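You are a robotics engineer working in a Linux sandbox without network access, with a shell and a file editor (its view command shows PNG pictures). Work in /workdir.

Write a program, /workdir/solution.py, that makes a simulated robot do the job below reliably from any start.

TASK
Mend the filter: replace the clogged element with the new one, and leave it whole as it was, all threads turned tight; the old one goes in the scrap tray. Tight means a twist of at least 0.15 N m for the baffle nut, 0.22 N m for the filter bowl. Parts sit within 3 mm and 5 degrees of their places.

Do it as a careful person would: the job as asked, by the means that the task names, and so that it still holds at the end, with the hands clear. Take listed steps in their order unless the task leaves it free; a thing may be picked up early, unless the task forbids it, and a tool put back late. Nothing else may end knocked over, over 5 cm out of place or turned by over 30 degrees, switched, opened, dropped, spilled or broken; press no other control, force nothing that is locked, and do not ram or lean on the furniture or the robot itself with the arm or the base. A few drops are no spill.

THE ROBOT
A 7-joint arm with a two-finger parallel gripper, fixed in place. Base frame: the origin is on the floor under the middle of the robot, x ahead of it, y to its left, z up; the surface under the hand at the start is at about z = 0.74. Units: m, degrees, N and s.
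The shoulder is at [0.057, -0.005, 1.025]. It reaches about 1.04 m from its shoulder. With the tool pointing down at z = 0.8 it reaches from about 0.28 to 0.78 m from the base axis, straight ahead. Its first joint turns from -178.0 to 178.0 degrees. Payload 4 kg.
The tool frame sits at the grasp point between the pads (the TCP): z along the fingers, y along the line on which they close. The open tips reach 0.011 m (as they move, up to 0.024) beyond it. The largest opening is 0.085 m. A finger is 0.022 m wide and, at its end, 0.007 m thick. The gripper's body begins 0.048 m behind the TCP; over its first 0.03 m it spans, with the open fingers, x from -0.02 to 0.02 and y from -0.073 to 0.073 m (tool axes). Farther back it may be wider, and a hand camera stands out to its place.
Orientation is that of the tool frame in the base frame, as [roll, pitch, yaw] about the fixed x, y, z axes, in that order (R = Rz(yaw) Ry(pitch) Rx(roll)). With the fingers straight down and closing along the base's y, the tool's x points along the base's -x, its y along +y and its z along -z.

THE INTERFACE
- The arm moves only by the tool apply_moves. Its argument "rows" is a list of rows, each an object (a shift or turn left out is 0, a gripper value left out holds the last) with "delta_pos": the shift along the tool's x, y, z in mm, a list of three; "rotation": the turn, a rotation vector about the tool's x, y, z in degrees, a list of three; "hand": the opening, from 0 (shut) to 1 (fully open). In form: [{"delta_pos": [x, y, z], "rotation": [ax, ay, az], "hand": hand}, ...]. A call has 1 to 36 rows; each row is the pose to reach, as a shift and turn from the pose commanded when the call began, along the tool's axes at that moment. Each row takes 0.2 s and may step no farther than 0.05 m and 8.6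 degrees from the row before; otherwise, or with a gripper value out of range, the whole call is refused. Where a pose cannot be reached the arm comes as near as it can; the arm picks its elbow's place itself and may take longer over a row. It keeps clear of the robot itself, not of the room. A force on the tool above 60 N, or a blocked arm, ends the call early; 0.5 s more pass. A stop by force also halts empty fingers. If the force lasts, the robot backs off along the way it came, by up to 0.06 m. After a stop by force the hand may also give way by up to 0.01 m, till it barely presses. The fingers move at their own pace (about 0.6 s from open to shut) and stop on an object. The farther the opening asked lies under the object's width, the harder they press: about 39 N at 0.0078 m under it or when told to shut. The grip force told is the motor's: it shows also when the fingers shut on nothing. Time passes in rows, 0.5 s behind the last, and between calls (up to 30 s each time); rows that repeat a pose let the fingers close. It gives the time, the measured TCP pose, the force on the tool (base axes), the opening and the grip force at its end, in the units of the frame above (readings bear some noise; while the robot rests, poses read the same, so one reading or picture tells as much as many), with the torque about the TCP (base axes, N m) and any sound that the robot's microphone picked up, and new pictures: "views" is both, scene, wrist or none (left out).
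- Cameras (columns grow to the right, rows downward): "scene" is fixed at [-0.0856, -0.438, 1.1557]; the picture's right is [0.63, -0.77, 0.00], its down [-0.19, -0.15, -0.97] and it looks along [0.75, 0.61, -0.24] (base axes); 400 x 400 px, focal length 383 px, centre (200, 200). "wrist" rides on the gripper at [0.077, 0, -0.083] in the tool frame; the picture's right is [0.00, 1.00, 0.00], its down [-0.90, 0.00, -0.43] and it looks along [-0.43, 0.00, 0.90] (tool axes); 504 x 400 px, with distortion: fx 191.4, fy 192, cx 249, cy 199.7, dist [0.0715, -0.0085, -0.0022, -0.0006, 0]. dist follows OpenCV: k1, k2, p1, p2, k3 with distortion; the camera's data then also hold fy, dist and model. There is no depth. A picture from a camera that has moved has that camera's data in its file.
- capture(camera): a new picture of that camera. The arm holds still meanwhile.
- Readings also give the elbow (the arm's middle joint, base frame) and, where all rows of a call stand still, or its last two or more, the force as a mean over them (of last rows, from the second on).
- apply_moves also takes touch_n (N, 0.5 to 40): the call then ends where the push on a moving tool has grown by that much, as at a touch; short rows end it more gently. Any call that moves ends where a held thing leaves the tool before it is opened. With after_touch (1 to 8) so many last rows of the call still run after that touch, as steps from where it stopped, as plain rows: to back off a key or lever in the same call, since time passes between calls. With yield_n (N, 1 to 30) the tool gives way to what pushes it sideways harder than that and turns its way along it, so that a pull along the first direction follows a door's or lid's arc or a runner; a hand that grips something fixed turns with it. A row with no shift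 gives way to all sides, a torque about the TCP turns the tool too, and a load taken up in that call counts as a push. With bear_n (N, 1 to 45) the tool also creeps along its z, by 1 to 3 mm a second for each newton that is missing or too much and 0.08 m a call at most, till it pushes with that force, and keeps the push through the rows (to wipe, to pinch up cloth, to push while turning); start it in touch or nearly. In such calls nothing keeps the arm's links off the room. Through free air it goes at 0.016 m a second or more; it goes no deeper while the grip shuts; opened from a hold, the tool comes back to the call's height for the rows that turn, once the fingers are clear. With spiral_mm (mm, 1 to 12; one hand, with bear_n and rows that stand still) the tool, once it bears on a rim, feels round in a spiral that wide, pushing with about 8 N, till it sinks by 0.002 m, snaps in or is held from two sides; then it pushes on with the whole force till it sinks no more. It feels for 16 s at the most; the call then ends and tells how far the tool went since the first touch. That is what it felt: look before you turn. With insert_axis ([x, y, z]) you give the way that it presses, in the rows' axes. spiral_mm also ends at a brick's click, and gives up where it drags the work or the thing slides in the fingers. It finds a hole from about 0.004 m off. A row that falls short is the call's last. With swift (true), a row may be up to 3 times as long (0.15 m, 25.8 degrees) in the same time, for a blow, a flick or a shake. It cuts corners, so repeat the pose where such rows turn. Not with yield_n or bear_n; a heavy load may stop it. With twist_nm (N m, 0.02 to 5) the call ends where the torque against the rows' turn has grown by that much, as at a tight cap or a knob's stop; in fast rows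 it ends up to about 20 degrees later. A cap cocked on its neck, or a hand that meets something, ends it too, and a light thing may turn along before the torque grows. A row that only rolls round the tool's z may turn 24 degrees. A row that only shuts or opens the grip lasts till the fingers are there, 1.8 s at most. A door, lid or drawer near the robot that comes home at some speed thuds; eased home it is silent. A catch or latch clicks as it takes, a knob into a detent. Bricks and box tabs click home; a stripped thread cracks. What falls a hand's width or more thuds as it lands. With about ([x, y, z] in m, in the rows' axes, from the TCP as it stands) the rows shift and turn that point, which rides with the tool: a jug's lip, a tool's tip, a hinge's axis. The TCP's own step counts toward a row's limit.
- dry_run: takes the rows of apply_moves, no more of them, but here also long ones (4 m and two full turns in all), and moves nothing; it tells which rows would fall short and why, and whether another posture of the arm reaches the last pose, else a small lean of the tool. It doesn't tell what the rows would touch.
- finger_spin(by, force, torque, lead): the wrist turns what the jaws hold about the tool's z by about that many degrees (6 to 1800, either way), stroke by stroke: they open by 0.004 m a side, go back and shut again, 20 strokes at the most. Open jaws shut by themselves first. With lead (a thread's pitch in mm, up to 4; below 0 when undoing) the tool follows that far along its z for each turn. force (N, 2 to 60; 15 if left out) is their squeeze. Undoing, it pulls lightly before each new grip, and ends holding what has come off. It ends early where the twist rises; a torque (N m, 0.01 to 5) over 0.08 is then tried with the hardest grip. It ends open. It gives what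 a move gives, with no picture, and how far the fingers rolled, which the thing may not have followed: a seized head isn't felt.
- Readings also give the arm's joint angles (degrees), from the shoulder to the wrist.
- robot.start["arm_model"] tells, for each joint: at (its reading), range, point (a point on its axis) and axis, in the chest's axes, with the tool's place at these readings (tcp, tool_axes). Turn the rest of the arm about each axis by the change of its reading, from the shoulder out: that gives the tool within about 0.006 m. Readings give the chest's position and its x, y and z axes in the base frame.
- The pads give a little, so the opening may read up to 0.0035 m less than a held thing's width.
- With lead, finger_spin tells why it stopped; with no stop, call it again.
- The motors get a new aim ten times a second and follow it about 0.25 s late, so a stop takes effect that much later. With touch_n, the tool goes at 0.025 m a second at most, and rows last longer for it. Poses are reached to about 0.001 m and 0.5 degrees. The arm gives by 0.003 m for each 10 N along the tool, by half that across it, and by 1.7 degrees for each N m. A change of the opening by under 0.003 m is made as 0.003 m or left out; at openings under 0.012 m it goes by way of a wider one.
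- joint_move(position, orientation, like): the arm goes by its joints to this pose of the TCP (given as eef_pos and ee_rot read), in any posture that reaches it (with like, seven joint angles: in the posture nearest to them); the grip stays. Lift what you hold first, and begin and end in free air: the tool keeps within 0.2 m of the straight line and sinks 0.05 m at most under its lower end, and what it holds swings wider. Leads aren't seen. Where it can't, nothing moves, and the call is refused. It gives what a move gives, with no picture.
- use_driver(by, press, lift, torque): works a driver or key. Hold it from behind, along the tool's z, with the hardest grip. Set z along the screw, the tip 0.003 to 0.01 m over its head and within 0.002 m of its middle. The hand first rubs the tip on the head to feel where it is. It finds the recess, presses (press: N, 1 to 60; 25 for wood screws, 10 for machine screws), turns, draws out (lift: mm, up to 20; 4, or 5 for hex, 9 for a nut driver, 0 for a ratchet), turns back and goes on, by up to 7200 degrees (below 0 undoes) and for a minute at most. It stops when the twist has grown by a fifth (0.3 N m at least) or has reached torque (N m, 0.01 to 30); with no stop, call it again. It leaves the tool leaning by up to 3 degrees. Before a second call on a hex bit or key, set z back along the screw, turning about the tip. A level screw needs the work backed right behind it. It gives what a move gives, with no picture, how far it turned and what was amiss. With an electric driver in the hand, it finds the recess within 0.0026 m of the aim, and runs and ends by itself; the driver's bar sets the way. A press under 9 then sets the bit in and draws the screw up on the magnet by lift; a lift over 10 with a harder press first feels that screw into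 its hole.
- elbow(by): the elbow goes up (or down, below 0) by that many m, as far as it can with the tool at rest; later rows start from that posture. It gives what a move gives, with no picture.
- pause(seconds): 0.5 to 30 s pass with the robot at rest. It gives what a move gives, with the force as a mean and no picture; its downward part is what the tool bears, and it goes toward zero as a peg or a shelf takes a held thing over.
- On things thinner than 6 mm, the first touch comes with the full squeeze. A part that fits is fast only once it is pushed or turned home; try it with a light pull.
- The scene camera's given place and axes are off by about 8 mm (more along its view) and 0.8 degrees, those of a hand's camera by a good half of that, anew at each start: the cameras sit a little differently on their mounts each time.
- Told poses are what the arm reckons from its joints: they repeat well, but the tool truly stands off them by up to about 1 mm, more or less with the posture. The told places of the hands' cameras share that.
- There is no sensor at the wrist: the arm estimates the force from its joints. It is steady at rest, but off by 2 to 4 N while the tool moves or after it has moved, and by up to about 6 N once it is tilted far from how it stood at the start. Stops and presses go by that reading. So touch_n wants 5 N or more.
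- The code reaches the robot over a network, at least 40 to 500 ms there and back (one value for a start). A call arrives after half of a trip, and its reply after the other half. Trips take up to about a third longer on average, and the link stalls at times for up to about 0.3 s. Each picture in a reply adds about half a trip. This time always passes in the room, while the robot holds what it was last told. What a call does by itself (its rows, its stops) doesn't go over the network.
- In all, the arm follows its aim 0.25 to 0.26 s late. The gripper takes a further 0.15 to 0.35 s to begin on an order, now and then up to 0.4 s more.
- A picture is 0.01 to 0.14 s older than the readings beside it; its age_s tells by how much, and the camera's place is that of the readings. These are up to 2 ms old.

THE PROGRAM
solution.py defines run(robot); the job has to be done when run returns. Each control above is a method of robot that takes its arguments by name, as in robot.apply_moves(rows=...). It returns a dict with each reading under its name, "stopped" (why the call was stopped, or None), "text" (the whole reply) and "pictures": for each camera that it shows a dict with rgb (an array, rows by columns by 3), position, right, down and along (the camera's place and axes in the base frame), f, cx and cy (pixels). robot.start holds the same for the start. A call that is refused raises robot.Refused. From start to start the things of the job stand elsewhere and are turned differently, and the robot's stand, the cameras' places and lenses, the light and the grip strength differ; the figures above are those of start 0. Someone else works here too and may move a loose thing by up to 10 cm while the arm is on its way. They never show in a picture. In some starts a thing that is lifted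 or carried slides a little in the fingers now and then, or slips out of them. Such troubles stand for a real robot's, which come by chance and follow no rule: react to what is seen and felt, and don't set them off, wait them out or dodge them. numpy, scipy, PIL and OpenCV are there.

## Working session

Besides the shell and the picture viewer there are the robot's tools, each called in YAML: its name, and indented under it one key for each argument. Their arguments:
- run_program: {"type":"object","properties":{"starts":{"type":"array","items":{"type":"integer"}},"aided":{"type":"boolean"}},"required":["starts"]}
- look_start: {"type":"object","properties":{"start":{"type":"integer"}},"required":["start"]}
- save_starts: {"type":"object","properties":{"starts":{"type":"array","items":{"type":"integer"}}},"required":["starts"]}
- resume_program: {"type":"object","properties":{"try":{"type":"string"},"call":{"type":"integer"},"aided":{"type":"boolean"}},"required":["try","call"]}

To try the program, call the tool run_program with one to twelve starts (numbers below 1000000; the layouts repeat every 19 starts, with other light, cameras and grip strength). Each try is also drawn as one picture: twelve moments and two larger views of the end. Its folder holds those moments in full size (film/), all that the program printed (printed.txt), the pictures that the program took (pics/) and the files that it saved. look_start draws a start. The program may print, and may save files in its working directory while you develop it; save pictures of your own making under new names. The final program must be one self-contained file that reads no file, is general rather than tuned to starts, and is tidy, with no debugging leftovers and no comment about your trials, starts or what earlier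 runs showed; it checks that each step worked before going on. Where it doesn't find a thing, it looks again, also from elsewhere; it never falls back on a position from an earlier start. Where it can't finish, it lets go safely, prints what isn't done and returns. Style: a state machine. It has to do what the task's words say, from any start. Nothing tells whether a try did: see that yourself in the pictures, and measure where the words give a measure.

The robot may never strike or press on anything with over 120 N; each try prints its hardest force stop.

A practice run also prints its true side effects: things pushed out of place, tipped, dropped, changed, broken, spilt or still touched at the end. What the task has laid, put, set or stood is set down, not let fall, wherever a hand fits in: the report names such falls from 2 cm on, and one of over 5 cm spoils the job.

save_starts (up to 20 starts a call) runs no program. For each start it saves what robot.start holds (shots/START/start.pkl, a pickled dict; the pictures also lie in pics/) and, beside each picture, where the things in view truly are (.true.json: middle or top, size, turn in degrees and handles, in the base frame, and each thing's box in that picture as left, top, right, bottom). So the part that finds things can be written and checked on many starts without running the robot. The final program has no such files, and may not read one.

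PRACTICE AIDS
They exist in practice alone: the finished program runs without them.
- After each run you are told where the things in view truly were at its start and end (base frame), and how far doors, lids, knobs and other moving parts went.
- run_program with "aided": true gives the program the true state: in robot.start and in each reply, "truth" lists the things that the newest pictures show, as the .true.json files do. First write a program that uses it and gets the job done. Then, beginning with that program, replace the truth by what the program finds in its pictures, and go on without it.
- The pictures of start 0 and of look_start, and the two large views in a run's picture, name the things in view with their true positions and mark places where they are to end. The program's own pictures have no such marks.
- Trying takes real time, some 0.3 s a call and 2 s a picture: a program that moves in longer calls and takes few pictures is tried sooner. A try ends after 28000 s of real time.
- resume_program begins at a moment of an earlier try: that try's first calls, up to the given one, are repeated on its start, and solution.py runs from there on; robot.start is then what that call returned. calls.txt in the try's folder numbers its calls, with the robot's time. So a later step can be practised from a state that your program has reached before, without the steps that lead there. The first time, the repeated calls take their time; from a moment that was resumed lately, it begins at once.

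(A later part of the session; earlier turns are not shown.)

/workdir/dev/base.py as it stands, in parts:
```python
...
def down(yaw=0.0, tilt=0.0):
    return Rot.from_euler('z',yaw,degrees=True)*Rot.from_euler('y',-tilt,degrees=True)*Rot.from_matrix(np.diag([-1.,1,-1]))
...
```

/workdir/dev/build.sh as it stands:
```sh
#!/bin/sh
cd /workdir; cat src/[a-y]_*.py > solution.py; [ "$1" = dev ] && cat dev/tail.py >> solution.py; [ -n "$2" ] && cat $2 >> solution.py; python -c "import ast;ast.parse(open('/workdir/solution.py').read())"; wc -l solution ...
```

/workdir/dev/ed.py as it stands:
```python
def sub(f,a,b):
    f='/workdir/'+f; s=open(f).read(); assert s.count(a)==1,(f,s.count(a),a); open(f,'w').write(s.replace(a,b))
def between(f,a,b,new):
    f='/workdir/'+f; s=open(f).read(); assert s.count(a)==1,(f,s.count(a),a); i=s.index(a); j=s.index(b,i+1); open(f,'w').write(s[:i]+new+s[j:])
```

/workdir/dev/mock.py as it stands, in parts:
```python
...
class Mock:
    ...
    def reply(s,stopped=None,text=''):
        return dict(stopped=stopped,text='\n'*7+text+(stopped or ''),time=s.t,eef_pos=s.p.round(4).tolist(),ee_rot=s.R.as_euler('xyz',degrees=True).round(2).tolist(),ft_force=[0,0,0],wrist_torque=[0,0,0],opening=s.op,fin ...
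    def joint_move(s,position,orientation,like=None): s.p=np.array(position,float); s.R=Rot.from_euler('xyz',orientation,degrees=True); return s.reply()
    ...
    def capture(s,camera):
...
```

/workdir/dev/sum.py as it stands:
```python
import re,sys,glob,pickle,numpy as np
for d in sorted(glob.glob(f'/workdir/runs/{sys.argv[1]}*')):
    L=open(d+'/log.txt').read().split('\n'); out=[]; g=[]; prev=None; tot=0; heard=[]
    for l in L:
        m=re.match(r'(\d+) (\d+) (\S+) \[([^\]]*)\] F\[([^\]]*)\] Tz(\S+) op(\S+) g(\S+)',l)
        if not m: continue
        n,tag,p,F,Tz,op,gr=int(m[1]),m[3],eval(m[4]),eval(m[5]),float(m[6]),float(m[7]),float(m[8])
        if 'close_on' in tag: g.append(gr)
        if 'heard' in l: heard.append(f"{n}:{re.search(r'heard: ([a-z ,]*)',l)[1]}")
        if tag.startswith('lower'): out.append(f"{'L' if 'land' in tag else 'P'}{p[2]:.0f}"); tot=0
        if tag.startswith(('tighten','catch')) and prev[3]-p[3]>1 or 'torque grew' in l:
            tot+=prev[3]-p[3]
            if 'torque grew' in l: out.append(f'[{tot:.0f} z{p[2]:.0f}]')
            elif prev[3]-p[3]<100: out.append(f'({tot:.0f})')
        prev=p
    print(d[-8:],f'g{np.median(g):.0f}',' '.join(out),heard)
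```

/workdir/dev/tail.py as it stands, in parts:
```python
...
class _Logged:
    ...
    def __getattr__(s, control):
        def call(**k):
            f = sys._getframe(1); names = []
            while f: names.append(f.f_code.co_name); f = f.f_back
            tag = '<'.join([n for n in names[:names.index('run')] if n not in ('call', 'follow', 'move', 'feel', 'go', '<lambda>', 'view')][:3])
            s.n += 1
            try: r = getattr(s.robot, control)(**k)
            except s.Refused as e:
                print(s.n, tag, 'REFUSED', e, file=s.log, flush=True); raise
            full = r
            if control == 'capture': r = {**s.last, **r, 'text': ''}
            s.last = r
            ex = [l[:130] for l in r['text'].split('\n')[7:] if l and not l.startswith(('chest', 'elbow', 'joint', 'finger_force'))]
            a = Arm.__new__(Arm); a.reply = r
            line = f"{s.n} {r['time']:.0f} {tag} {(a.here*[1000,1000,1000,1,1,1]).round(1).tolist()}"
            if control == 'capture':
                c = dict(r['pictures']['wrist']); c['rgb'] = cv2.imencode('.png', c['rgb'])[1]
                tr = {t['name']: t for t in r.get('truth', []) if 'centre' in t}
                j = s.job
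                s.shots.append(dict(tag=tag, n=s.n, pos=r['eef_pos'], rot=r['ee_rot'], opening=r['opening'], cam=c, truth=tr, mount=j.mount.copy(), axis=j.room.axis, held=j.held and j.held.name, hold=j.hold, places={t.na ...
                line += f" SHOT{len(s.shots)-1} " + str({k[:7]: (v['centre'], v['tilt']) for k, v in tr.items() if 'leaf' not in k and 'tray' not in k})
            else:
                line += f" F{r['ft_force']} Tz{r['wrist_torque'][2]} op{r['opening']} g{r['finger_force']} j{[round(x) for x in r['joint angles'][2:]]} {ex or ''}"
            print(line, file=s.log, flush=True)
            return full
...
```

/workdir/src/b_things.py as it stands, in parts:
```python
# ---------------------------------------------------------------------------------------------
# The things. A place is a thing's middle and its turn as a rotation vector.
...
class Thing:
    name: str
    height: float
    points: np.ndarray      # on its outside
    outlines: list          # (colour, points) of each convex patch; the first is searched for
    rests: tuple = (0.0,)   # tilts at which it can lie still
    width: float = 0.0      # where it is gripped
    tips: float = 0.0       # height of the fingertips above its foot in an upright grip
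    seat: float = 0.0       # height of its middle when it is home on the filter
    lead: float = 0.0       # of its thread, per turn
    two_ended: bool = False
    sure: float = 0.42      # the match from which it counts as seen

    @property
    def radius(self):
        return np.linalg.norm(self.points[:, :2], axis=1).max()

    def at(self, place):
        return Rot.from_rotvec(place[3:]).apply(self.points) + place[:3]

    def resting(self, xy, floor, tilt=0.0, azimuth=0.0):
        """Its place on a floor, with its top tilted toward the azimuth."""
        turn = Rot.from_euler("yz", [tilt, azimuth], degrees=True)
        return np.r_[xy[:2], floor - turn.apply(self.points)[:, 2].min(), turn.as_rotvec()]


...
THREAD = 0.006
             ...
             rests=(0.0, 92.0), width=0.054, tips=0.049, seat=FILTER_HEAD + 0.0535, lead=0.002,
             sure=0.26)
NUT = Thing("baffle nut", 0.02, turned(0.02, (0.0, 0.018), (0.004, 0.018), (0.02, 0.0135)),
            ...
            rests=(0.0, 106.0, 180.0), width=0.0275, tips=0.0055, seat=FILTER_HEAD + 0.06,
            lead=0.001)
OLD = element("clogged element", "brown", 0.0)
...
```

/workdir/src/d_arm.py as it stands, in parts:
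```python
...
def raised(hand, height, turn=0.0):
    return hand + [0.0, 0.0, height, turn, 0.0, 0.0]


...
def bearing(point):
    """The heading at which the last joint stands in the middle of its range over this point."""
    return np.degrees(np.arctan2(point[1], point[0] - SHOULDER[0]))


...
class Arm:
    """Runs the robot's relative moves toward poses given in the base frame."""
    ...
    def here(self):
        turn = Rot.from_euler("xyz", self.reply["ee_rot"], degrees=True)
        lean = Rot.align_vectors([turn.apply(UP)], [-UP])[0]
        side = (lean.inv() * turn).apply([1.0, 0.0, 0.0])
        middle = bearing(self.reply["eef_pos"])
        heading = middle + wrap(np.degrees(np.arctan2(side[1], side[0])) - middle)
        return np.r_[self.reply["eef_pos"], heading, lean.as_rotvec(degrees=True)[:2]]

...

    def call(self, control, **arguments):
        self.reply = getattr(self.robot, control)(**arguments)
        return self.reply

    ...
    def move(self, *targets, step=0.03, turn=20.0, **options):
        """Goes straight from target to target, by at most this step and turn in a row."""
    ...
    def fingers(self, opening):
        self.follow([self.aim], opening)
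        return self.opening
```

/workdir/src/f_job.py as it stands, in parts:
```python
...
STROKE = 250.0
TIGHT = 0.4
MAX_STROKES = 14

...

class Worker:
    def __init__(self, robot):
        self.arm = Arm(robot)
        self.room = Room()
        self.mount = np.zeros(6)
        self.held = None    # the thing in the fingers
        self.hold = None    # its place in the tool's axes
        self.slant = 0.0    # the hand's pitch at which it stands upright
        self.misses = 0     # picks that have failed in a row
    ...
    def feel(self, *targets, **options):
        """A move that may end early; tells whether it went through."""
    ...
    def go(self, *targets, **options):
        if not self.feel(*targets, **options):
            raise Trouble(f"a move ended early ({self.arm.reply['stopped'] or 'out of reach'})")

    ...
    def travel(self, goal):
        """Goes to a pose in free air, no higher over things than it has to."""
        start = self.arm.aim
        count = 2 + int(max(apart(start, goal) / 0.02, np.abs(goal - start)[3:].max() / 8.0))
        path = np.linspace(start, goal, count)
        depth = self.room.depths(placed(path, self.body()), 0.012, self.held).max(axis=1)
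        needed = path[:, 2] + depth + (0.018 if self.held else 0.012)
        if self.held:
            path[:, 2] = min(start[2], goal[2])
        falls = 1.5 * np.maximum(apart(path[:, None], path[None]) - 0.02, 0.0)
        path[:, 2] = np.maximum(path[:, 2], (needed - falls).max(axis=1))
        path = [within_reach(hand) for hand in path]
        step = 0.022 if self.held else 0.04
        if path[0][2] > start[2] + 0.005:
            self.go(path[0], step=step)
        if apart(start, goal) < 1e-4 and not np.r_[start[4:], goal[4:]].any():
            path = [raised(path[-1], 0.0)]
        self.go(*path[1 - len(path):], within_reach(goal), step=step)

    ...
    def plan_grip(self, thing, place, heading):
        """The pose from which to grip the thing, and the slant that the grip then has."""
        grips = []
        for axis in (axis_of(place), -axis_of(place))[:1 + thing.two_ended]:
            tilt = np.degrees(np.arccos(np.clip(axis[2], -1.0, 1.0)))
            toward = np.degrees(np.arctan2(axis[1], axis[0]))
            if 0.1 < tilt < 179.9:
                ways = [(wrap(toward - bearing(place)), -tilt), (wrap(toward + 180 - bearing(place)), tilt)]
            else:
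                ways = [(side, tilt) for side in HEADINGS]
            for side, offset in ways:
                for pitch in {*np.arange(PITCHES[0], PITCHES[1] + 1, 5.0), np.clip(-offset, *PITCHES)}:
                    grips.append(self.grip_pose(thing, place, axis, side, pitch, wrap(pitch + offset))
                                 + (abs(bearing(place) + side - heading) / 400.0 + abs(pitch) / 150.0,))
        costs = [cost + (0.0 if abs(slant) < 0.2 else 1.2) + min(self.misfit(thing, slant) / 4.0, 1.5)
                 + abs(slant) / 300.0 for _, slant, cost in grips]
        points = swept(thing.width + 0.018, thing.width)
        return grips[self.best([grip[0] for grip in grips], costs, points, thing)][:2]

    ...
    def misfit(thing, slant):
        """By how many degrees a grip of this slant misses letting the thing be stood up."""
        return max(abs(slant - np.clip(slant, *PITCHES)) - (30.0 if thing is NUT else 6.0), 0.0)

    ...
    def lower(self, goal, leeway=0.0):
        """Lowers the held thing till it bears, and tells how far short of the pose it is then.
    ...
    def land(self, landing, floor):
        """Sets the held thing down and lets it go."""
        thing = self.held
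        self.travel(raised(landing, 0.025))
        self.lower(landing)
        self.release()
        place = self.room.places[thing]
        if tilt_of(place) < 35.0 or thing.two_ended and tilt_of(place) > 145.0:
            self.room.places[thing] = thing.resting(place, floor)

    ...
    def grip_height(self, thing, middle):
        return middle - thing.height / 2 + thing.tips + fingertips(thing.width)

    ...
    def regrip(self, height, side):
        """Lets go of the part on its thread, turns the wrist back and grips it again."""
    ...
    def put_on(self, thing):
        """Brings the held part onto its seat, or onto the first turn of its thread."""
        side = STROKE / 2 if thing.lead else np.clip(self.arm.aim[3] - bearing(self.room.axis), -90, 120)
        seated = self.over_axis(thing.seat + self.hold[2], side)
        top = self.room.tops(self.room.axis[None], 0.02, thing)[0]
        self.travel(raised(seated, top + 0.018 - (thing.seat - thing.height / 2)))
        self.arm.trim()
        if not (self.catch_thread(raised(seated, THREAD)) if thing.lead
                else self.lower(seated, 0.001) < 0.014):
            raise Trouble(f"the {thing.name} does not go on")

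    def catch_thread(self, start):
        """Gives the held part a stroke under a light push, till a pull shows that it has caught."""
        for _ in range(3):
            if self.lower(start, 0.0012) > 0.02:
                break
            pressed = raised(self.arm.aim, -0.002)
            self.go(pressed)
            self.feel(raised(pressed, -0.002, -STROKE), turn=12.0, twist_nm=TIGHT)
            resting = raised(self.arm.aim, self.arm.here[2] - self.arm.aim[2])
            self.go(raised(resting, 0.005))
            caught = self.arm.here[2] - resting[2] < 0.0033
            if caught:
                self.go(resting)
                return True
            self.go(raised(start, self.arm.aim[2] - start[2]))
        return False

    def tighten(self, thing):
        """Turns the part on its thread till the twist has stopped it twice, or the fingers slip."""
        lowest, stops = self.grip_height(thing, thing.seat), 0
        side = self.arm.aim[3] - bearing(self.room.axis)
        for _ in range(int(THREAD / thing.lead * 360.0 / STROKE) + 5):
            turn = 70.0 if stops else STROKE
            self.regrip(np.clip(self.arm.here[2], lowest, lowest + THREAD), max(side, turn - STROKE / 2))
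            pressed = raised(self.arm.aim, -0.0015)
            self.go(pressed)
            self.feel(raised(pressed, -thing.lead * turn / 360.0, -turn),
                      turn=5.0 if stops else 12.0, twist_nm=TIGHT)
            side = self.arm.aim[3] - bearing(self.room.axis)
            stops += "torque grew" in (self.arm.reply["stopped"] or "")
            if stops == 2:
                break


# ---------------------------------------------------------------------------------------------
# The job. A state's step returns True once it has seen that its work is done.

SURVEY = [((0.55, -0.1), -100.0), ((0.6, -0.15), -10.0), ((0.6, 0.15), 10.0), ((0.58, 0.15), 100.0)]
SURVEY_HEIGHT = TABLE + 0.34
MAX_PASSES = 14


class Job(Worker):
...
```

```bash
cd /workdir; sed -i "s/'<lambda>', 'view')/'<lambda>', 'view', '_lower_logged', '<genexpr>')/" dev/tail.py; grep -B9 -A7 -m1 " lower<" runs/022_start218/log.txt | cut -c1-200; grep  "lower" runs/022_start226/log.txt | head -13| cut -c1-330; grep -A22 ">>> scrap" runs/022_start219/log.txt | grep -v "fingers<" | cut -c1-330 | sed "s/'baffle.*'clog/'clog/"; grep "torque grew" runs/022_start220/log.txt | cut -c1-120
```

```text
44 102 take_off<remove [617.3, -147.4, 867.6, 110.1, -0.2, 0.0] F[5.4, 1.2, -9.3] Tz0.04 op0.0537 g23.6 j[-64, 71, 54, 78, 91] 
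45 104 fingers<regrip<take_off [617.4, -147.4, 867.6, 110.1, -0.2, 0.0] F[0.8, 1.4, -1.2] Tz0.06 op0.068 g0.0 j[-64, 71, 53, 78, 91] 
46 108 regrip<take_off<remove [616.4, -147.4, 867.6, -139.9, -0.4, -0.2] F[-0.2, -1.0, -1.9] Tz0.15 op0.068 g0.1 j[68, 75, -53, 79, -90] 
47 110 fingers<close_on<regrip [616.7, -147.9, 867.7, -139.8, -0.4, -0.2] F[1.5, -2.8, -2.0] Tz0.11 op0.0539 g23.3 j[68, 75, -53, 79, -90] 
48 114 take_off<remove [616.3, -146.8, 873.8, 110.1, -0.4, -0.3] F[0.4, -0.2, -2.9] Tz0.08 op0.0539 g23.2 j[-61, 72, 51, 77, 93] 
49 116 <genexpr><take_off<remove [616.2, -147.7, 894.0, 110.1, -0.4, -0.4] F[0.8, 1.3, -1.0] Tz0.01 op0.0539 g23.7 j[-62, 70, 49, 79, 94] 
50 118 travel<land<set_aside [616.2, -146.5, 950.2, 110.1, -0.3, -0.1] F[2.5, 0.2, -2.0] Tz0.02 op0.0539 g23.6 j[-63, 64, 46, 86, 97] 
51 122 travel<land<set_aside [519.7, -229.6, 837.0, 108.5, -0.3, 0.4] F[1.6, -0.1, 2.2] Tz0.11 op0.0532 g23.6 j[-61, 88, 52, 68, 95] 
52 122 _lower_logged<land<set_aside [519.7, -229.6, 837.0, 108.5, -0.3, 0.4] SHOT11 {'element': ([0.639, 0.212, 0.765], 0), 'baffle ': ([0.618, -0.148, 0.852], 0), 'filter ': ([0.521, -0.232, 0.794], 
53 123 lower<_lower_logged<land [519.5, -229.5, 837.0, 108.5, -0.2, 0.3] F[0.9, 0.0, 0.1] Tz0.1 op0.0532 g24.1 j[-61, 88, 52, 68, 95] ["stopped in row 4: the force on the tool changed by as much as wa
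54 124 lower<_lower_logged<land [520.3, -230.5, 837.5, 108.4, -0.0, 0.0] F[-0.3, 0.7, 0.2] Tz0.15 op0.0532 g23.8 j[-61, 88, 52, 68, 95] ["stopped in row 4: the force on the tool changed by as much as 
55 126 lower<_lower_logged<land [520.7, -230.1, 837.6, 108.5, -0.1, -0.1] F[0.0, 1.2, -0.2] Tz0.05 op0.0532 g23.9 j[-61, 88, 52, 68, 96] ["stopped in row 4: the force on the tool changed by as much as
56 127 fingers<release<land [520.7, -230.1, 837.5, 108.4, -0.0, 0.0] F[0.1, 0.7, -0.3] Tz0.07 op0.0763 g0.1 j[-61, 88, 52, 68, 96] 
57 129 release<land<set_aside [519.7, -230.1, 919.7, 108.4, -0.1, -0.3] F[1.5, 2.2, -1.6] Tz-0.01 op0.0763 g0.0 j[-65, 82, 46, 76, 100] 
58 130 fingers<release<land [519.8, -230.1, 919.5, 108.4, -0.1, -0.3] F[1.4, 2.1, -1.7] Tz-0.01 op0.0851 g0.0 j[-65, 82, 46, 76, 100] 
59 131 travel<look_at<locate [520.0, -229.5, 936.9, 108.4, -0.1, -0.3] F[0.7, 1.0, -1.4] Tz0.15 op0.0851 g0.0 j[-67, 81, 46, 79, 100] 
60 131 look<look_at<locate [520.0, -229.5, 936.9, 108.4, -0.1, -0.3] SHOT12 {'element': ([0.639, 0.212, 0.765], 0), 'baffle ': ([0.618, -0.148, 0.852], 0), 'filter ': ([0.522, -0.231, 0.793], 0), 'clo
56 147 _lower_logged<land<set_aside [579.9, -10.0, 834.7, 103.6, -0.2, -0.0] SHOT11 {'element': ([0.748, 0.246, 0.765], 0), 'baffle ': ([0.668, -0.098, 0.852], 0), 'filter ': ([0.579, -0.007, 0.814], 1), 'clogged': ([0.668, -0.098, 0.817], 0)}
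57 150 lower<_lower_logged<land [579.9, -10.4, 814.8, 103.7, -0.2, -0.0] F[-0.4, -0.5, -2.2] Tz0.15 op0.054 g28.9 j[-46, 88, 42, 58, 72] ["stopped in row 11: the force on the tool changed by as much as was asked; the commanded pose now lies on the row's line, as far al"]
58 152 lower<_lower_logged<land [580.6, -9.5, 814.6, 104.0, 0.1, 0.0] F[0.3, -1.3, -0.7] Tz0.14 op0.054 g28.9 j[-46, 88, 42, 58, 73] ["stopped in row 4: the force on the tool changed by as much as was asked; the commanded pose now lies on the row's line, as far alo"]
59 153 lower<_lower_logged<land [579.0, -9.9, 814.7, 104.0, 0.1, 0.1] F[0.4, -1.5, 0.5] Tz0.05 op0.054 g28.3 j[-46, 88, 42, 58, 73] ["stopped in row 4: the force on the tool changed by as much as was asked; the commanded pose now lies on the row's line, as far alo"]
106 295 _lower_logged<land<set_aside [580.3, -170.3, 794.0, 116.7, 0.1, -0.0] SHOT14 {'element': ([0.748, 0.246, 0.765], 0), 'baffle ': ([0.58, -0.17, 0.775], 0), 'filter ': ([0.578, -0.007, 0.793], 0), 'clogged': ([0.668, -0.098, 0.817], 0)}
107 299 lower<_lower_logged<land [580.7, -170.5, 770.0, 116.7, 0.0, -0.1] F[0.1, 1.6, 1.1] Tz0.13 op0.0273 g29.4 j[-56, 83, 57, 64, 96] ["stopped in row 12: the force on the tool changed by as much as was asked; the commanded pose now lies on the row's line, as far al"]
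129 330 _lower_logged<land<scrap [772.1, 39.2, 819.1, 78.2, 0.0, 0.1] SHOT19 {'element': ([0.748, 0.246, 0.765], 0), 'baffle ': ([0.581, -0.17, 0.75], 0), 'filter ': ([0.578, -0.007, 0.793], 0), 'clogged': ([0.772, 0.04, 0.782], 2)}
130 333 lower<_lower_logged<land [772.9, 39.7, 804.3, 78.2, -0.1, 0.1] F[0.5, -0.7, -0.1] Tz0.18 op0.0288 g29.0 j[-45, 22, 43, 87, 66] ["stopped in row 10: the force on the tool changed by as much as was asked; the commanded pose now lies on the row's line, as far al"]
131 335 lower<_lower_logged<land [772.4, 39.9, 804.3, 78.2, -0.1, 0.1] F[0.0, -1.3, -0.9] Tz0.18 op0.0288 g28.9 j[-44, 23, 43, 87, 66] ["stopped in row 5: the force on the tool changed by as much as was asked; the commanded pose now lies on the row's line, as far alo"]
132 336 lower<_lower_logged<land [771.6, 38.5, 804.3, 78.2, 0.2, -0.4] F[0.0, -0.4, -0.2] Tz0.02 op0.0288 g28.7 j[-44, 25, 43, 86, 65] ["stopped in row 4: the force on the tool changed by as much as was asked; the commanded pose now lies on the row's line, as far alo"]
155 367 _lower_logged<land<set_aside [678.9, 189.1, 815.1, 62.5, 4.6, -2.7] SHOT24 {'element': ([0.68, 0.19, 0.789], 0), 'filter ': ([0.578, -0.007, 0.793], 0), 'clogged': ([0.771, 0.04, 0.769], 0)}
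156 371 lower<_lower_logged<land [679.2, 189.3, 790.6, 62.5, 4.6, -2.6] F[-0.4, 0.1, -0.5] Tz0.23 op0.03 g29.1 j[-43, 61, 39, 63, 25] ["stopped in row 13: the force on the tool changed by as much as was asked; the commanded pose now lies on the row's line, as far al"]
173 398 _lower_logged<put_on<install [669.0, -98.2, 924.8, 91.9, 0.0, -0.0] SHOT27 {'element': ([0.669, -0.098, 0.9], 0), 'baffle ': ([0.581, -0.17, 0.75], 0), 'filter ': ([0.578, -0.007, 0.793], 0), 'clogged': ([0.771, 0.04, 0.769], 0)}
>>> scrap the old element: the clogged element slipped out of the fingers
118 286 let_go [656.0, 96.1, 951.8, 87.7, 0.0, 0.1] F[-0.2, 0.1, 0.3] Tz-0.06 op0.022 g0.0 j[-48, 56, 36, 85, 59] 
120 289 travel<look_at<locate [656.1, 95.7, 880.1, 84.1, -0.0, -0.1] F[-0.8, -2.0, -0.8] Tz0.08 op0.0851 g0.1 j[-46, 63, 38, 75, 52] 
121 289 look<look_at<locate [656.1, 95.7, 880.1, 84.1, -0.0, -0.1] SHOT17 {'element': ([0.713, 0.122, 0.765], 0), 'clogged': ([0.722, 0.202, 0.755], 90)}
122 295 travel<look_at<locate [719.0, 206.2, 889.9, -117.6, -0.1, -0.2] F[-0.7, 0.0, 0.3] Tz0.04 op0.0851 g0.0 j[-5, 29, 4, 87, -136] 
123 295 look<look_at<locate [719.0, 206.2, 889.9, -117.6, -0.1, -0.2] SHOT18 {'element': ([0.713, 0.122, 0.765], 0), 'clogged': ([0.722, 0.202, 0.755], 90)}
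124 298 travel<look_at<locate [632.9, 259.3, 864.8, -110.9, -0.1, -0.3] F[1.9, -1.1, 0.2] Tz-0.08 op0.0851 g0.2 j[-8, 58, 7, 70, -139] 
125 298 look<look_at<locate [632.9, 259.3, 864.8, -110.9, -0.1, -0.3] SHOT19 {'element': ([0.713, 0.122, 0.765], 0), 'filter ': ([0.581, -0.091, 0.793], 0), 'clogged': ([0.722, 0.202, 0.755], 90)}
127 307 travel<pick<scrap [662.5, 244.3, 841.2, 30.2, -9.1, -10.5] F[-1.3, 0.4, -2.0] Tz0.15 op0.0851 g0.1 j[-29, 62, 41, 67, -19] 
128 314 travel<pick<scrap [686.1, 233.5, 823.7, 139.1, -16.4, -19.0] F[-0.9, -1.3, -0.1] Tz0.13 op0.0851 g0.0 j[-41, 64, 65, 71, 75] 
129 314 look<pick<scrap [686.1, 233.5, 823.7, 139.1, -16.4, -19.0] SHOT20 {'element': ([0.713, 0.122, 0.765], 0), 'clogged': ([0.722, 0.202, 0.755], 90)}
130 316 travel<pick<scrap [691.2, 230.1, 823.7, 139.0, -16.5, -18.9] F[0.0, -0.6, -1.1] Tz0.16 op0.0851 g0.0 j[-40, 64, 65, 71, 76] 
131 316 look<pick<scrap [691.2, 230.1, 823.7, 139.0, -16.5, -18.9] SHOT21 {'element': ([0.713, 0.122, 0.765], 0), 'clogged': ([0.722, 0.202, 0.755], 90)}
133 319 pick<scrap [702.1, 219.6, 792.0, 139.0, -16.5, -18.9] F[-0.6, 0.6, 1.7] Tz0.14 op0.0532 g0.0 j[-39, 63, 67, 68, 76] 
134 321 pick<scrap [710.3, 212.7, 769.6, 139.0, -16.5, -18.9] F[-1.0, 0.0, 0.2] Tz0.18 op0.0532 g0.1 j[-38, 62, 67, 66, 76] 
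136 324 travel<look_at<locate [710.4, 213.6, 821.3, 139.0, -16.5, -18.9] F[-0.1, 0.1, -2.1] Tz0.11 op0.0299 g25.7 j[-39, 61, 64, 70, 80] 
137 326 travel<look_at<locate [632.2, 259.2, 865.3, 144.2, -0.1, 0.1] F[-1.3, -1.6, 0.8] Tz0.07 op0.0299 g25.8 j[-54, 56, 47, 80, 96] 
138 326 look<look_at<locate [632.2, 259.2, 865.3, 144.2, -0.1, 0.1] SHOT22 {'element': ([0.713, 0.122, 0.765], 0), 'clogged': ([0.639, 0.254, 0.846], 65)}
214 502 tighten<install [718.2, -49.3, 872.7, -78.4, -0.0, 0.1] F[-1.7, 0.0, 0.0] Tz-0.3 op0.0269 g42.6 j[-23, 45, 20, 7
219 508 tighten<install [718.8, -49.8, 872.2, -60.2, -0.1, 0.0] F[0.9, 0.2, 0.3] Tz-0.23 op0.0279 g42.5 j[-36, 44, 32, 8
261 611 tighten<install [717.6, -49.3, 863.9, 49.1, 0.1, -0.2] F[-2.5, -0.4, 1.0] Tz-0.45 op0.054 g42.1 j[-48, 46, 42, 8
266 618 tighten<install [717.9, -48.5, 864.1, 45.4, 0.1, -0.1] F[-2.8, -0.4, -0.7] Tz-0.33 op0.054 g42.6 j[-47, 46, 41, 
```

```bash
cd /workdir; cat > dev/probe_twist.py <<'E'

def run(robot):
    a = Arm(robot); nut = a.opening < 0.04; name = 'baffle nut' if nut else 'filter bowl'
    def show(tag):
        r = a.reply; t = [x for x in robot.capture(camera='wrist')['truth'] if x['name'] == name and 'centre' in x]
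        print(tag, round(a.here[3], 1), 'Tz', r['wrist_torque'][2], 'grip', r['finger_force'], t[0]['yaw'], [l for l in r['text'].split('\n') if 'heard' in l or 'stopp' in l])
    a.aim = a.here; show('start')
    for i in range(12):
        a.move(raised(a.aim, 0, -3 if i < 8 else -12), turn=4); show(i)
E
dev/build.sh plain dev/probe_twist.py
```

```text
1121 solution.py
```

resume_program:
  try: "022_start220"
  call: 219
  aided: true

```text
start 220: the program ran to its end; ended at 525 s after 25 calls; force stops 0; side effects: filter baffle is still touched; picture: runs/023_start220/film.png
truly, at the start (base frame, m): element middle [0.746, 0.077, 0.765], turned 40.0 degrees; filter bowl middle [0.718, -0.048, 0.846], turned -90.0 degrees; scrap tray top [0.68, 0.236, 0.744], turned 124.0 degrees
truly, at the end (base frame, m): element middle [0.718, -0.049, 0.817], turned 40.0 degrees; baffle nut middle [0.718, -0.048, 0.852], turned -28.0 degrees; filter bowl middle [0.62, -0.13, 0.793], turned 83.0 degrees; clogged element middle [0.682, 0.236, 0.769], turned -81.0 degrees; scrap tray top [0.68, 0.236, 0.744], turned 125.0 degrees; air filter leaflet middle [0.998, 0.044, 0.873], turned -84.0 degrees; scrap tray middle [0.68, 0.236, 0.757], turned 125.0 degrees
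start -60.2 Tz -0.23 grip 42.5 -20.0 ['stopped in row 2: the torque grew by the amount asked; the commanded pose is now the measured one']
0 -62.0 Tz 0.46 grip 42.6 -20.0 []
1 -65.3 Tz 0.37 grip 42.7 -20.0 []
2 -68.2 Tz 0.34 grip 42.9 -20.0 []
3 -71.3 Tz 0.33 grip 42.6 -20.0 []
4 -74.4 Tz 0.24 grip 42.8 -20.0 []
5 -77.4 Tz 0.26 grip 42.8 -20.0 []
6 -80.3 Tz 0.26 grip 43.2 -20.0 []
7 -82.8 Tz 0.38 grip 42.4 -21.0 []
8 -95.1 Tz 0.56 grip 42.6 -27.0 []
9 -107.6 Tz 0.25 grip 43.2 -27.0 []
10 -118.9 Tz 0.33 grip 42.6 -27.0 []
11 -131.2 Tz 0.49 grip 43.0 -28.0 []
```

resume_program:
  try: "022_start220"
  call: 266
  aided: true

```text
start 220: the program ran to its end; ended at 635 s after 25 calls; force stops 0; side effects: filter bowl is still touched; picture: runs/024_start220/film.png
truly, at the start (base frame, m): element middle [0.746, 0.077, 0.765], turned 40.0 degrees; filter bowl middle [0.718, -0.048, 0.846], turned -90.0 degrees; scrap tray top [0.68, 0.236, 0.744], turned 124.0 degrees
truly, at the end (base frame, m): filter bowl middle [0.718, -0.048, 0.846], turned 96.0 degrees; clogged element middle [0.682, 0.236, 0.769], turned -81.0 degrees; scrap tray top [0.68, 0.236, 0.744], turned 125.0 degrees; air filter leaflet middle [0.998, 0.044, 0.873], turned -84.0 degrees; scrap tray middle [0.68, 0.236, 0.757], turned 125.0 degrees
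start 45.4 Tz -0.33 grip 42.2 101.0 ['stopped in row 3: the torque grew by the amount asked; the commanded pose is now the measured one']
0 43.6 Tz 0.41 grip 42.2 100.0 []
1 40.6 Tz 0.43 grip 42.3 97.0 []
2 38.3 Tz 0.69 grip 42.4 96.0 []
3 34.9 Tz 0.5 grip 41.2 96.0 []
4 31.8 Tz 0.38 grip 40.4 96.0 []
5 29.7 Tz 0.89 grip 39.9 96.0 []
6 27.1 Tz 1.16 grip 40.0 96.0 []
7 24.0 Tz 1.15 grip 41.6 96.0 []
8 10.8 Tz 0.55 grip 41.1 96.0 []
9 -0.5 Tz 0.99 grip 41.7 96.0 []
10 -13.3 Tz 0.43 grip 40.4 96.0 []
11 -24.5 Tz 0.73 grip 42.1 96.0 []
```

```bash
cd /workdir/dev; python - <<'E'
from ed import *
B='src/b_things.py'; J='src/f_job.py'
sub(B,'''    two_ended: bool''','''    tight: float = 0.0      # the twist from which its thread counts as tight
    two_ended: bool''')
sub(B,'''             sure=0.26)''','''             tight=0.22, sure=0.26)''')
sub(B,'''            lead=0.001)''','''            lead=0.001, tight=0.15)''')
sub(J,'TIGHT = 0.4\n','SNUG = 0.4\n')
sub(J,'''class Worker:''','''def sag(thing):
    """The room to leave under a carried thing, which may slide down in the fingers."""
    return min(thing.height - thing.tips, 0.032) + 0.004


class Worker:''')
sub(J,'(0.018 if self.held else 0.012)','(sag(self.held) if self.held else 0.012)')
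sub(J,'raised(landing, 0.025)','raised(landing, sag(thing))')
sub(J,'top + 0.018 - (','top + sag(thing) - (')
sub(J,'self.lower(seated, 0.001) < 0.014','self.lower(seated, 0.001) < 0.04')
sub(J,'''            if self.lower(start, 0.0012) > 0.02:''','''            if self.lower(start, 0.0012) > sag(self.held):''')
sub(J,'turn=12.0, twist_nm=TIGHT)\n            resting','turn=12.0, twist_nm=SNUG)\n            resting')
sub(J,'''            caught = self.arm.here[2] - resting[2] < 0.0033
            if caught:
''','''            if self.arm.here[2] - resting[2] < 0.0033:
''')
between(J,'    def tighten(','# ------','''    def tighten(self, thing):
        """Screws the part down till its twist reads tight, or for well over its thread's length."""
        lowest, idle = self.grip_height(thing, thing.seat), 0.0
        for _ in range(int(THREAD / thing.lead * 360.0 / STROKE) + 4):
            self.regrip(np.clip(self.arm.here[2], lowest, lowest + THREAD), STROKE / 2)
            pressed = raised(self.arm.aim, -0.0015)
            self.go(pressed)
            if self.feel(raised(pressed, -thing.lead * STROKE / 360.0, -STROKE), turn=12.0, twist_nm=SNUG):
                idle = min(self.arm.twist, idle + 0.15)
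            elif self.nip_up(thing, lowest, idle) > thing.tight:
                return

    def nip_up(self, thing, height, idle):
        """Turns the seated part on by small steps; gives the most twist read above the idle one."""
        self.regrip(height, max(self.arm.aim[3] - bearing(self.room.axis), -85.0))
        most = 0.0
        for _ in range(9):
            self.go(raised(self.arm.aim, 0.0, -4.0))
            most = max(most, self.arm.twist - idle)
            if most > 2.5 * thing.tight:
                break
        return most


''')
sub(J,'idle = min(self.arm.twist, idle + 0.15)','idle.append(self.arm.twist)')
sub(J,'lowest, idle = self.grip_height(thing, thing.seat), 0.0','lowest, idle = self.grip_height(thing, thing.seat), []')
sub(J,'self.nip_up(thing, lowest, idle) >','self.nip_up(thing, lowest, np.median(idle or [0.0])) >')
sub('src/d_arm.py','''    def call(self''','''    @property
    def twist(self):
        """The torque against a turn that screws down."""
        return self.reply["wrist_torque"][2]

    def call(self''')
sub(J,'''        costs = [cost + (0.0 if abs(slant) < 0.2 else 1.2) + min(self.misfit(thing, slant) / 4.0, 1.5)
                 + abs(slant) / 300.0 for _, slant, cost in grips]
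''','''        costs = [cost + (0.0 if abs(slant) < 0.2 else 1.2) + abs(slant) / 300.0
                 + (0.0 if thing is OLD else min(self.misfit(thing, slant) / 4.0, 1.5))
                 for _, slant, cost in grips]
''')
sub('dev/mock.py',"wrist_torque=[0,0,0]","wrist_torque=[0,0,0.6 if s.held in s.on and s.on[s.held]<=0 else 0]")
sub('dev/sum.py',"        prev=p\n","        if tag.startswith('nip_up'): out.append(f'{Tz:.2f}')\n        if tag.startswith('tighten') and p[3]<-90: idle=Tz\n        if 'torque grew' in l: out.append(f'idle{pidle:.2f}')\n        else: pidle=idle\n        prev=p\n")
sub('dev/sum.py',"heard=[]\n","heard=[]; idle=pidle=0\n")
E
cd ..; dev/build.sh dev; python dev/mock.py 0 0 3 4; python dev/mock.py 0.05 10 11 12 13 14 15 16 17 2>&1 | grep "=="
```

```text
1179 solution.py
[259] The filter is mended.
== 0 ok=True t=474 pics=34 drops=0 cpu=7 0 []
[272] The filter is mended.
== 3 ok=True t=503 pics=37 drops=0 cpu=8 0 []
[256] The filter is mended.
== 4 ok=True t=475 pics=34 drops=0 cpu=7 0 []
== 10 ok=True t=474 pics=34 drops=0 cpu=7 0 []
== 11 ok=True t=799 pics=67 drops=9 cpu=22 0 []
== 12 ok=True t=546 pics=41 drops=2 cpu=13 0 []
== 13 ok=True t=521 pics=38 drops=3 cpu=13 0 []
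== 14 ok=False t=643 pics=76 drops=5 cpu=21 0 []
== 15 ok=True t=790 pics=69 drops=6 cpu=19 0 []
== 16 ok=False t=580 pics=47 drops=2 cpu=15 0 []
== 17 ok=False t=549 pics=67 drops=2 cpu=21 0 []
```

run_program:
  starts: [300,301,302,303,304,305,306,307,308,309,310,317]

```text
start 300: the program ran to its end; ended at 691 s after 286 calls; force stops 0; side effects: none; picture: runs/025_start300/film.png
truly, at the start (base frame, m): element middle [0.675, 0.18, 0.765], turned -54.0 degrees; filter bowl middle [0.618, -0.098, 0.846], turned -90.0 degrees; scrap tray top [0.579, 0.054, 0.744], turned -120.0 degrees
truly, at the end (base frame, m): filter bowl middle [0.618, -0.098, 0.846], turned 96.0 degrees; clogged element middle [0.581, 0.055, 0.769], turned -90.0 degrees; scrap tray top [0.579, 0.054, 0.744], turned -120.0 degrees; scrap tray middle [0.579, 0.054, 0.757], turned -120.0 degrees; air filter leaflet middle [0.922, -0.002, 0.873], turned -102.0 degrees
[152] tighten the nut: the baffle nut has moved
[286] The filter is mended.

start 301: the program ran to its end; ended at 665 s after 282 calls; force stops 0; side effects: none; picture: runs/025_start301/film.png
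truly, at the start (base frame, m): element middle [0.701, 0.108, 0.765], turned 0.0 degrees; filter bowl middle [0.668, -0.198, 0.846], turned -90.0 degrees; scrap tray top [0.751, -0.076, 0.744], turned -168.0 degrees
truly, at the end (base frame, m): filter bowl middle [0.668, -0.198, 0.846], turned 68.0 degrees; clogged element middle [0.753, -0.077, 0.769], turned -123.0 degrees; scrap tray top [0.751, -0.076, 0.744], turned -168.0 degrees; scrap tray middle [0.751, -0.076, 0.757], turned -168.0 degrees; air filter leaflet middle [0.977, -0.028, 0.873], turned -84.0 degrees
[282] The filter is mended.

start 302: the program ran to its end; ended at 1046 s after 363 calls; force stops 0; side effects: filter bowl on the floor; picture: runs/025_start302/film.png
truly, at the start (base frame, m): element middle [0.748, 0.246, 0.765], turned 82.0 degrees; filter bowl middle [0.668, -0.098, 0.846], turned -90.0 degrees; scrap tray top [0.771, 0.04, 0.744], turned -130.0 degrees
truly, at the end (base frame, m): element middle [0.748, 0.246, 0.765], turned 82.0 degrees; baffle nut middle [0.668, -0.098, 0.852], turned -90.0 degrees; clogged element middle [0.668, -0.098, 0.817], turned -90.0 degrees; scrap tray top [0.771, 0.04, 0.744], turned -130.0 degrees
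[48] take the bowl off: the filter bowl slipped out of the fingers
[71] take the bowl off: the filter bowl is not to be found
[95] take the bowl off: the filter bowl is not to be found
[119] take the bowl off: the filter bowl is not to be found
[143] take the bowl off: the filter bowl is not to be found
[167] take the bowl off: the filter bowl is not to be found
[191] take the bowl off: the filter bowl is not to be found
[215] take the bowl off: the filter bowl is not to be found
[239] take the bowl off: the filter bowl is not to be found
[263] take the bowl off: the filter bowl is not to be found
[287] take the bowl off: the filter bowl is not to be found
[311] take the bowl off: the filter bowl is not to be found
[335] take the bowl off: the filter bowl is not to be found
[359] take the bowl off: the filter bowl is not to be found
[363] Not done: take the bowl off, take the nut off, scrap the old element, fit the new element, tighten the nut, tighten the bowl

start 303: the program ran to its end; ended at 648 s after 287 calls; force stops 0; side effects: none; picture: runs/025_start303/film.png
truly, at the start (base frame, m): element middle [0.759, 0.17, 0.765], turned 142.0 degrees; filter bowl middle [0.718, -0.098, 0.846], turned -90.0 degrees; scrap tray top [0.806, 0.024, 0.744], turned -142.0 degrees
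truly, at the end (base frame, m): filter bowl middle [0.718, -0.098, 0.846], turned 77.0 degrees; clogged element middle [0.795, 0.016, 0.769], turned -125.0 degrees; scrap tray top [0.806, 0.024, 0.744], turned -142.0 degrees; scrap tray middle [0.806, 0.024, 0.757], turned -142.0 degrees; air filter leaflet middle [1.04, 0.039, 0.873], turned -87.0 degrees
[287] The filter is mended.

start 304: the program ran to its end; ended at 611 s after 282 calls; force stops 0; side effects: none; picture: runs/025_start304/film.png
truly, at the start (base frame, m): element middle [0.545, 0.258, 0.765], turned 107.0 degrees; filter bowl middle [0.618, -0.148, 0.846], turned -90.0 degrees; scrap tray top [0.583, 0.096, 0.744], turned -171.0 degrees
truly, at the end (base frame, m): filter bowl middle [0.618, -0.148, 0.846], turned 92.0 degrees; clogged element middle [0.585, 0.096, 0.769], turned -110.0 degrees; scrap tray top [0.583, 0.096, 0.744], turned -171.0 degrees; air filter leaflet middle [0.805, -0.097, 0.873], turned -100.0 degrees; scrap tray middle [0.583, 0.096, 0.757], turned -171.0 degrees
[282] The filter is mended.

start 305: the program ran to its end; ended at 700 s after 297 calls; force stops 0; side effects: none; picture: runs/025_start305/film.png
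truly, at the start (base frame, m): element middle [0.7, -0.088, 0.765], turned 177.0 degrees; filter bowl middle [0.618, -0.098, 0.846], turned -90.0 degrees; scrap tray top [0.619, 0.077, 0.744], turned 120.0 degrees
truly, at the end (base frame, m): filter bowl middle [0.618, -0.098, 0.846], turned 93.0 degrees; clogged element middle [0.618, 0.078, 0.769], turned -87.0 degrees; scrap tray top [0.619, 0.077, 0.744], turned 119.0 degrees; scrap tray middle [0.619, 0.077, 0.757], turned 119.0 degrees; air filter leaflet middle [0.935, 0.103, 0.873], turned -101.0 degrees
[147] fit the new element: the new element has moved
[297] The filter is mended.

start 306: the program ran to its end; ended at 606 s after 277 calls; force stops 0; side effects: none; picture: runs/025_start306/film.png
truly, at the start (base frame, m): element middle [0.544, 0.245, 0.765], turned -107.0 degrees; filter bowl middle [0.518, -0.048, 0.846], turned -90.0 degrees; scrap tray top [0.624, 0.152, 0.744], turned 98.0 degrees
truly, at the end (base frame, m): filter bowl middle [0.518, -0.048, 0.846], turned 94.0 degrees; clogged element middle [0.623, 0.154, 0.769], turned -84.0 degrees; scrap tray top [0.624, 0.152, 0.744], turned 98.0 degrees; scrap tray middle [0.624, 0.152, 0.757], turned 98.0 degrees; air filter leaflet middle [0.82, 0.021, 0.873], turned -93.0 degrees
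[277] The filter is mended.

start 307: the program ran to its end; ended at 587 s after 281 calls; force stops 0; side effects: none; picture: runs/025_start307/film.png
truly, at the start (base frame, m): element middle [0.498, 0.072, 0.765], turned 175.0 degrees; filter bowl middle [0.568, -0.148, 0.846], turned -90.0 degrees; scrap tray top [0.695, -0.003, 0.744], turned 59.0 degrees
truly, at the end (base frame, m): filter bowl middle [0.568, -0.148, 0.846], turned 97.0 degrees; clogged element middle [0.697, -0.003, 0.769], turned -89.0 degrees; scrap tray top [0.695, -0.003, 0.744], turned 59.0 degrees; scrap tray middle [0.695, -0.003, 0.757], turned 59.0 degrees; air filter leaflet middle [0.923, 0.023, 0.873], turned -89.0 degrees
[281] The filter is mended.

start 308: the program ran to its end; ended at 673 s after 285 calls; force stops 0; side effects: none; picture: runs/025_start308/film.png
truly, at the start (base frame, m): element middle [0.582, 0.236, 0.765], turned -95.0 degrees; filter bowl middle [0.718, -0.098, 0.846], turned -90.0 degrees; scrap tray top [0.76, 0.074, 0.744], turned -53.0 degrees
truly, at the end (base frame, m): filter bowl middle [0.718, -0.098, 0.846], turned 78.0 degrees; clogged element middle [0.761, 0.073, 0.769], turned -91.0 degrees; scrap tray top [0.76, 0.074, 0.744], turned -53.0 degrees; scrap tray middle [0.76, 0.074, 0.757], turned -53.0 degrees; air filter leaflet middle [1.055, 0.079, 0.873], turned -86.0 degrees
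[48] take the bowl off: the filter bowl slipped out of the fingers
[285] The filter is mended.

start 309: the program ran to its end; ended at 625 s after 299 calls; force stops 0; side effects: none; picture: runs/025_start309/film.png
truly, at the start (base frame, m): element middle [0.596, 0.012, 0.765], turned -158.0 degrees; filter bowl middle [0.618, -0.098, 0.846], turned -90.0 degrees; scrap tray top [0.627, 0.148, 0.744], turned -51.0 degrees; scrap tray middle [0.627, 0.148, 0.757], turned -51.0 degrees
truly, at the end (base frame, m): filter bowl middle [0.618, -0.098, 0.846], turned 88.0 degrees; clogged element middle [0.628, 0.148, 0.769], turned -81.0 degrees; scrap tray middle [0.627, 0.148, 0.757], turned -51.0 degrees; air filter leaflet middle [0.897, 0.07, 0.873], turned -72.0 degrees
[248] tighten the bowl: the filter bowl slipped out of the fingers
[299] The filter is mended.

start 310: the program ran to its end; ended at 729 s after 298 calls; force stops 0; side effects: none; picture: runs/025_start310/film.png
truly, at the start (base frame, m): element middle [0.701, 0.245, 0.765], turned 147.0 degrees; filter bowl middle [0.668, -0.048, 0.846], turned -90.0 degrees; scrap tray top [0.631, 0.106, 0.744], turned -2.0 degrees; scrap tray middle [0.631, 0.106, 0.757], turned -2.0 degrees
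truly, at the end (base frame, m): filter bowl middle [0.668, -0.048, 0.846], turned 93.0 degrees; clogged element middle [0.632, 0.107, 0.769], turned 176.0 degrees; scrap tray top [0.631, 0.106, 0.744], turned -2.0 degrees; scrap tray middle [0.631, 0.106, 0.757], turned -2.0 degrees; air filter leaflet middle [0.937, 0.12, 0.873], turned -82.0 degrees
[298] The filter is mended.

start 317: the program ran to its end; ended at 788 s after 300 calls; force stops 0; side effects: none; picture: runs/025_start317/film.png
truly, at the start (base frame, m): element middle [0.851, 0.001, 0.765], turned 14.0 degrees; filter bowl middle [0.668, -0.148, 0.846], turned -90.0 degrees; scrap tray top [0.656, 0.054, 0.744], turned -129.0 degrees
truly, at the end (base frame, m): filter bowl middle [0.668, -0.148, 0.846], turned 77.0 degrees; clogged element middle [0.657, 0.055, 0.769], turned -86.0 degrees; scrap tray top [0.656, 0.054, 0.744], turned -129.0 degrees; scrap tray middle [0.656, 0.054, 0.757], turned -129.0 degrees; air filter leaflet middle [0.995, 0.077, 0.873], turned -92.0 degrees
[300] The filter is mended.
```

```bash
cd /workdir; python dev/sum.py 025; python dev/mock.py 0.05 14 16 17 2>&1 | cut -c1-150 | uniq -f1 -c
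```

```text
start300 g34 L810 L771 L794 P853 P854 P854 P854 P842 P878 [2181 z871] idle0.09 0.43 0.34 0.33 0.40 0.35 0.23 0.15 0.25 0.43 P869 [1085 z863] idle0.24 0.87 []
start301 g27 L812 L770 L794 P842 P877 [2193 z872] idle0.00 0.39 0.40 P867 [1086 z862] idle0.18 0.66 0.44 0.38 0.28 0.47 0.79 []
start302 g44  ['49:thud, thud']
start303 g31 L811 L770 L795 P843 P877 [2175 z873] idle0.00 0.08 0.08 0.26 0.20 0.13 0.07 -0.06 -0.06 -0.10 P868 P868 [1087 z862] idle-0.17 0.42 0.15 0.18 0.04 0.12 0.54 []
start304 g33 L812 L771 L794 P842 P878 [2193 z872] idle0.00 0.25 0.47 P868 [1079 z863] idle0.02 0.44 0.93 []
start305 g30 L810 L770 L793 P842 P876 [2201 z872] idle0.07 0.25 0.42 P868 [1074 z863] idle-0.02 0.27 0.39 0.42 0.69 []
start306 g29 L810 L770 L794 P842 P876 [2274 z870] idle0.01 0.23 0.23 0.07 0.12 0.11 -0.15 0.04 0.27 0.24 P868 [1094 z862] idle-0.05 0.56 []
start307 g44 L810 L769 L795 P841 P877 [2171 z874] idle0.09 0.34 0.35 P868 [1051 z864] idle-0.14 0.07 0.09 0.16 0.25 0.37 0.37 0.34 1.12 []
start308 g24 L814 L814 L814 L770 L793 P842 P877 [2179 z870] idle0.03 0.36 P868 P868 [1084 z861] idle-0.09 0.71 []
start309 g44 L811 L770 L794 P842 P878 [1797 z872] idle0.06 0.01 0.04 -0.20 -0.15 -0.11 -0.10 -0.06 0.04 -0.08 [2150 z871] idle0.24 0.38 0.44 P869 [1083 z862] idle0.08 0.63 []
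start310 g39 L811 L769 L790 P842 P881 P882 P882 P883 P884 P882 P882 P880 [2337 z871] idle0.00 0.35 0.36 0.39 P868 [1094 z864] idle-0.06 1.33 []
start317 g41 L811 L770 L794 L792 P841 P878 [2182 z871] idle0.05 0.57 P868 P868 [1076 z863] idle0.11 0.48 0.99 []
      1 [96]    (mock drop baffle nut [ 0.658 -0.402] 0 )
      1 [96] take the nut off: the baffle nut slipped out of the fingers
      1 [138]    (mock drop new element [ 0.569 -0.12 ] 0 )
      1 [138] fit the new element: the new element slipped out of the fingers
      1 [156]    (mock drop new element [ 0.655 -0.113] 0 )
      1 [156] fit the new element: the new element slipped out of the fingers
      1 [167] fit the new element: the new element has moved
      1 [199]    (mock drop baffle nut [ 0.719 -0.305] 106 )
      1 [199] tighten the nut: the baffle nut slipped out of the fingers
      1 [216]    (mock drop baffle nut [ 0.766 -0.276] 106 )
      1 [216] tighten the nut: the baffle nut slipped out of the fingers
     12 [230] tighten the nut: a move ended early (out of reach)
      1 [377] Not done: tighten the nut, tighten the bowl
      1 == 14 ok=False t=643 pics=76 drops=5 cpu=28 0 []
      1 [49]    (mock drop filter bowl [ 0.58  -0.286] 92 )
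      1 [49] take the bowl off: the filter bowl slipped out of the fingers
      1 [172]    (mock drop new element [0.608 0.248] 90 )
      1 [172] fit the new element: the new element slipped out of the fingers
      1 [325] The filter is mended.
      1 == 16 ok=False t=580 pics=47 drops=2 cpu=13 0 []
      1 [48]    (mock drop filter bowl [ 0.599 -0.291] 0 )
      1 [48] take the bowl off: the filter bowl slipped out of the fingers
      1 [98]    (mock drop baffle nut [ 0.551 -0.172] 106 )
      1 [98] take the nut off: the baffle nut slipped out of the fingers
      1 [348] Not done: take the nut off, scrap the old element, fit the new element, tighten the nut, tighten the bowl
      1 == 17 ok=False t=549 pics=67 drops=2 cpu=18 0 []
```

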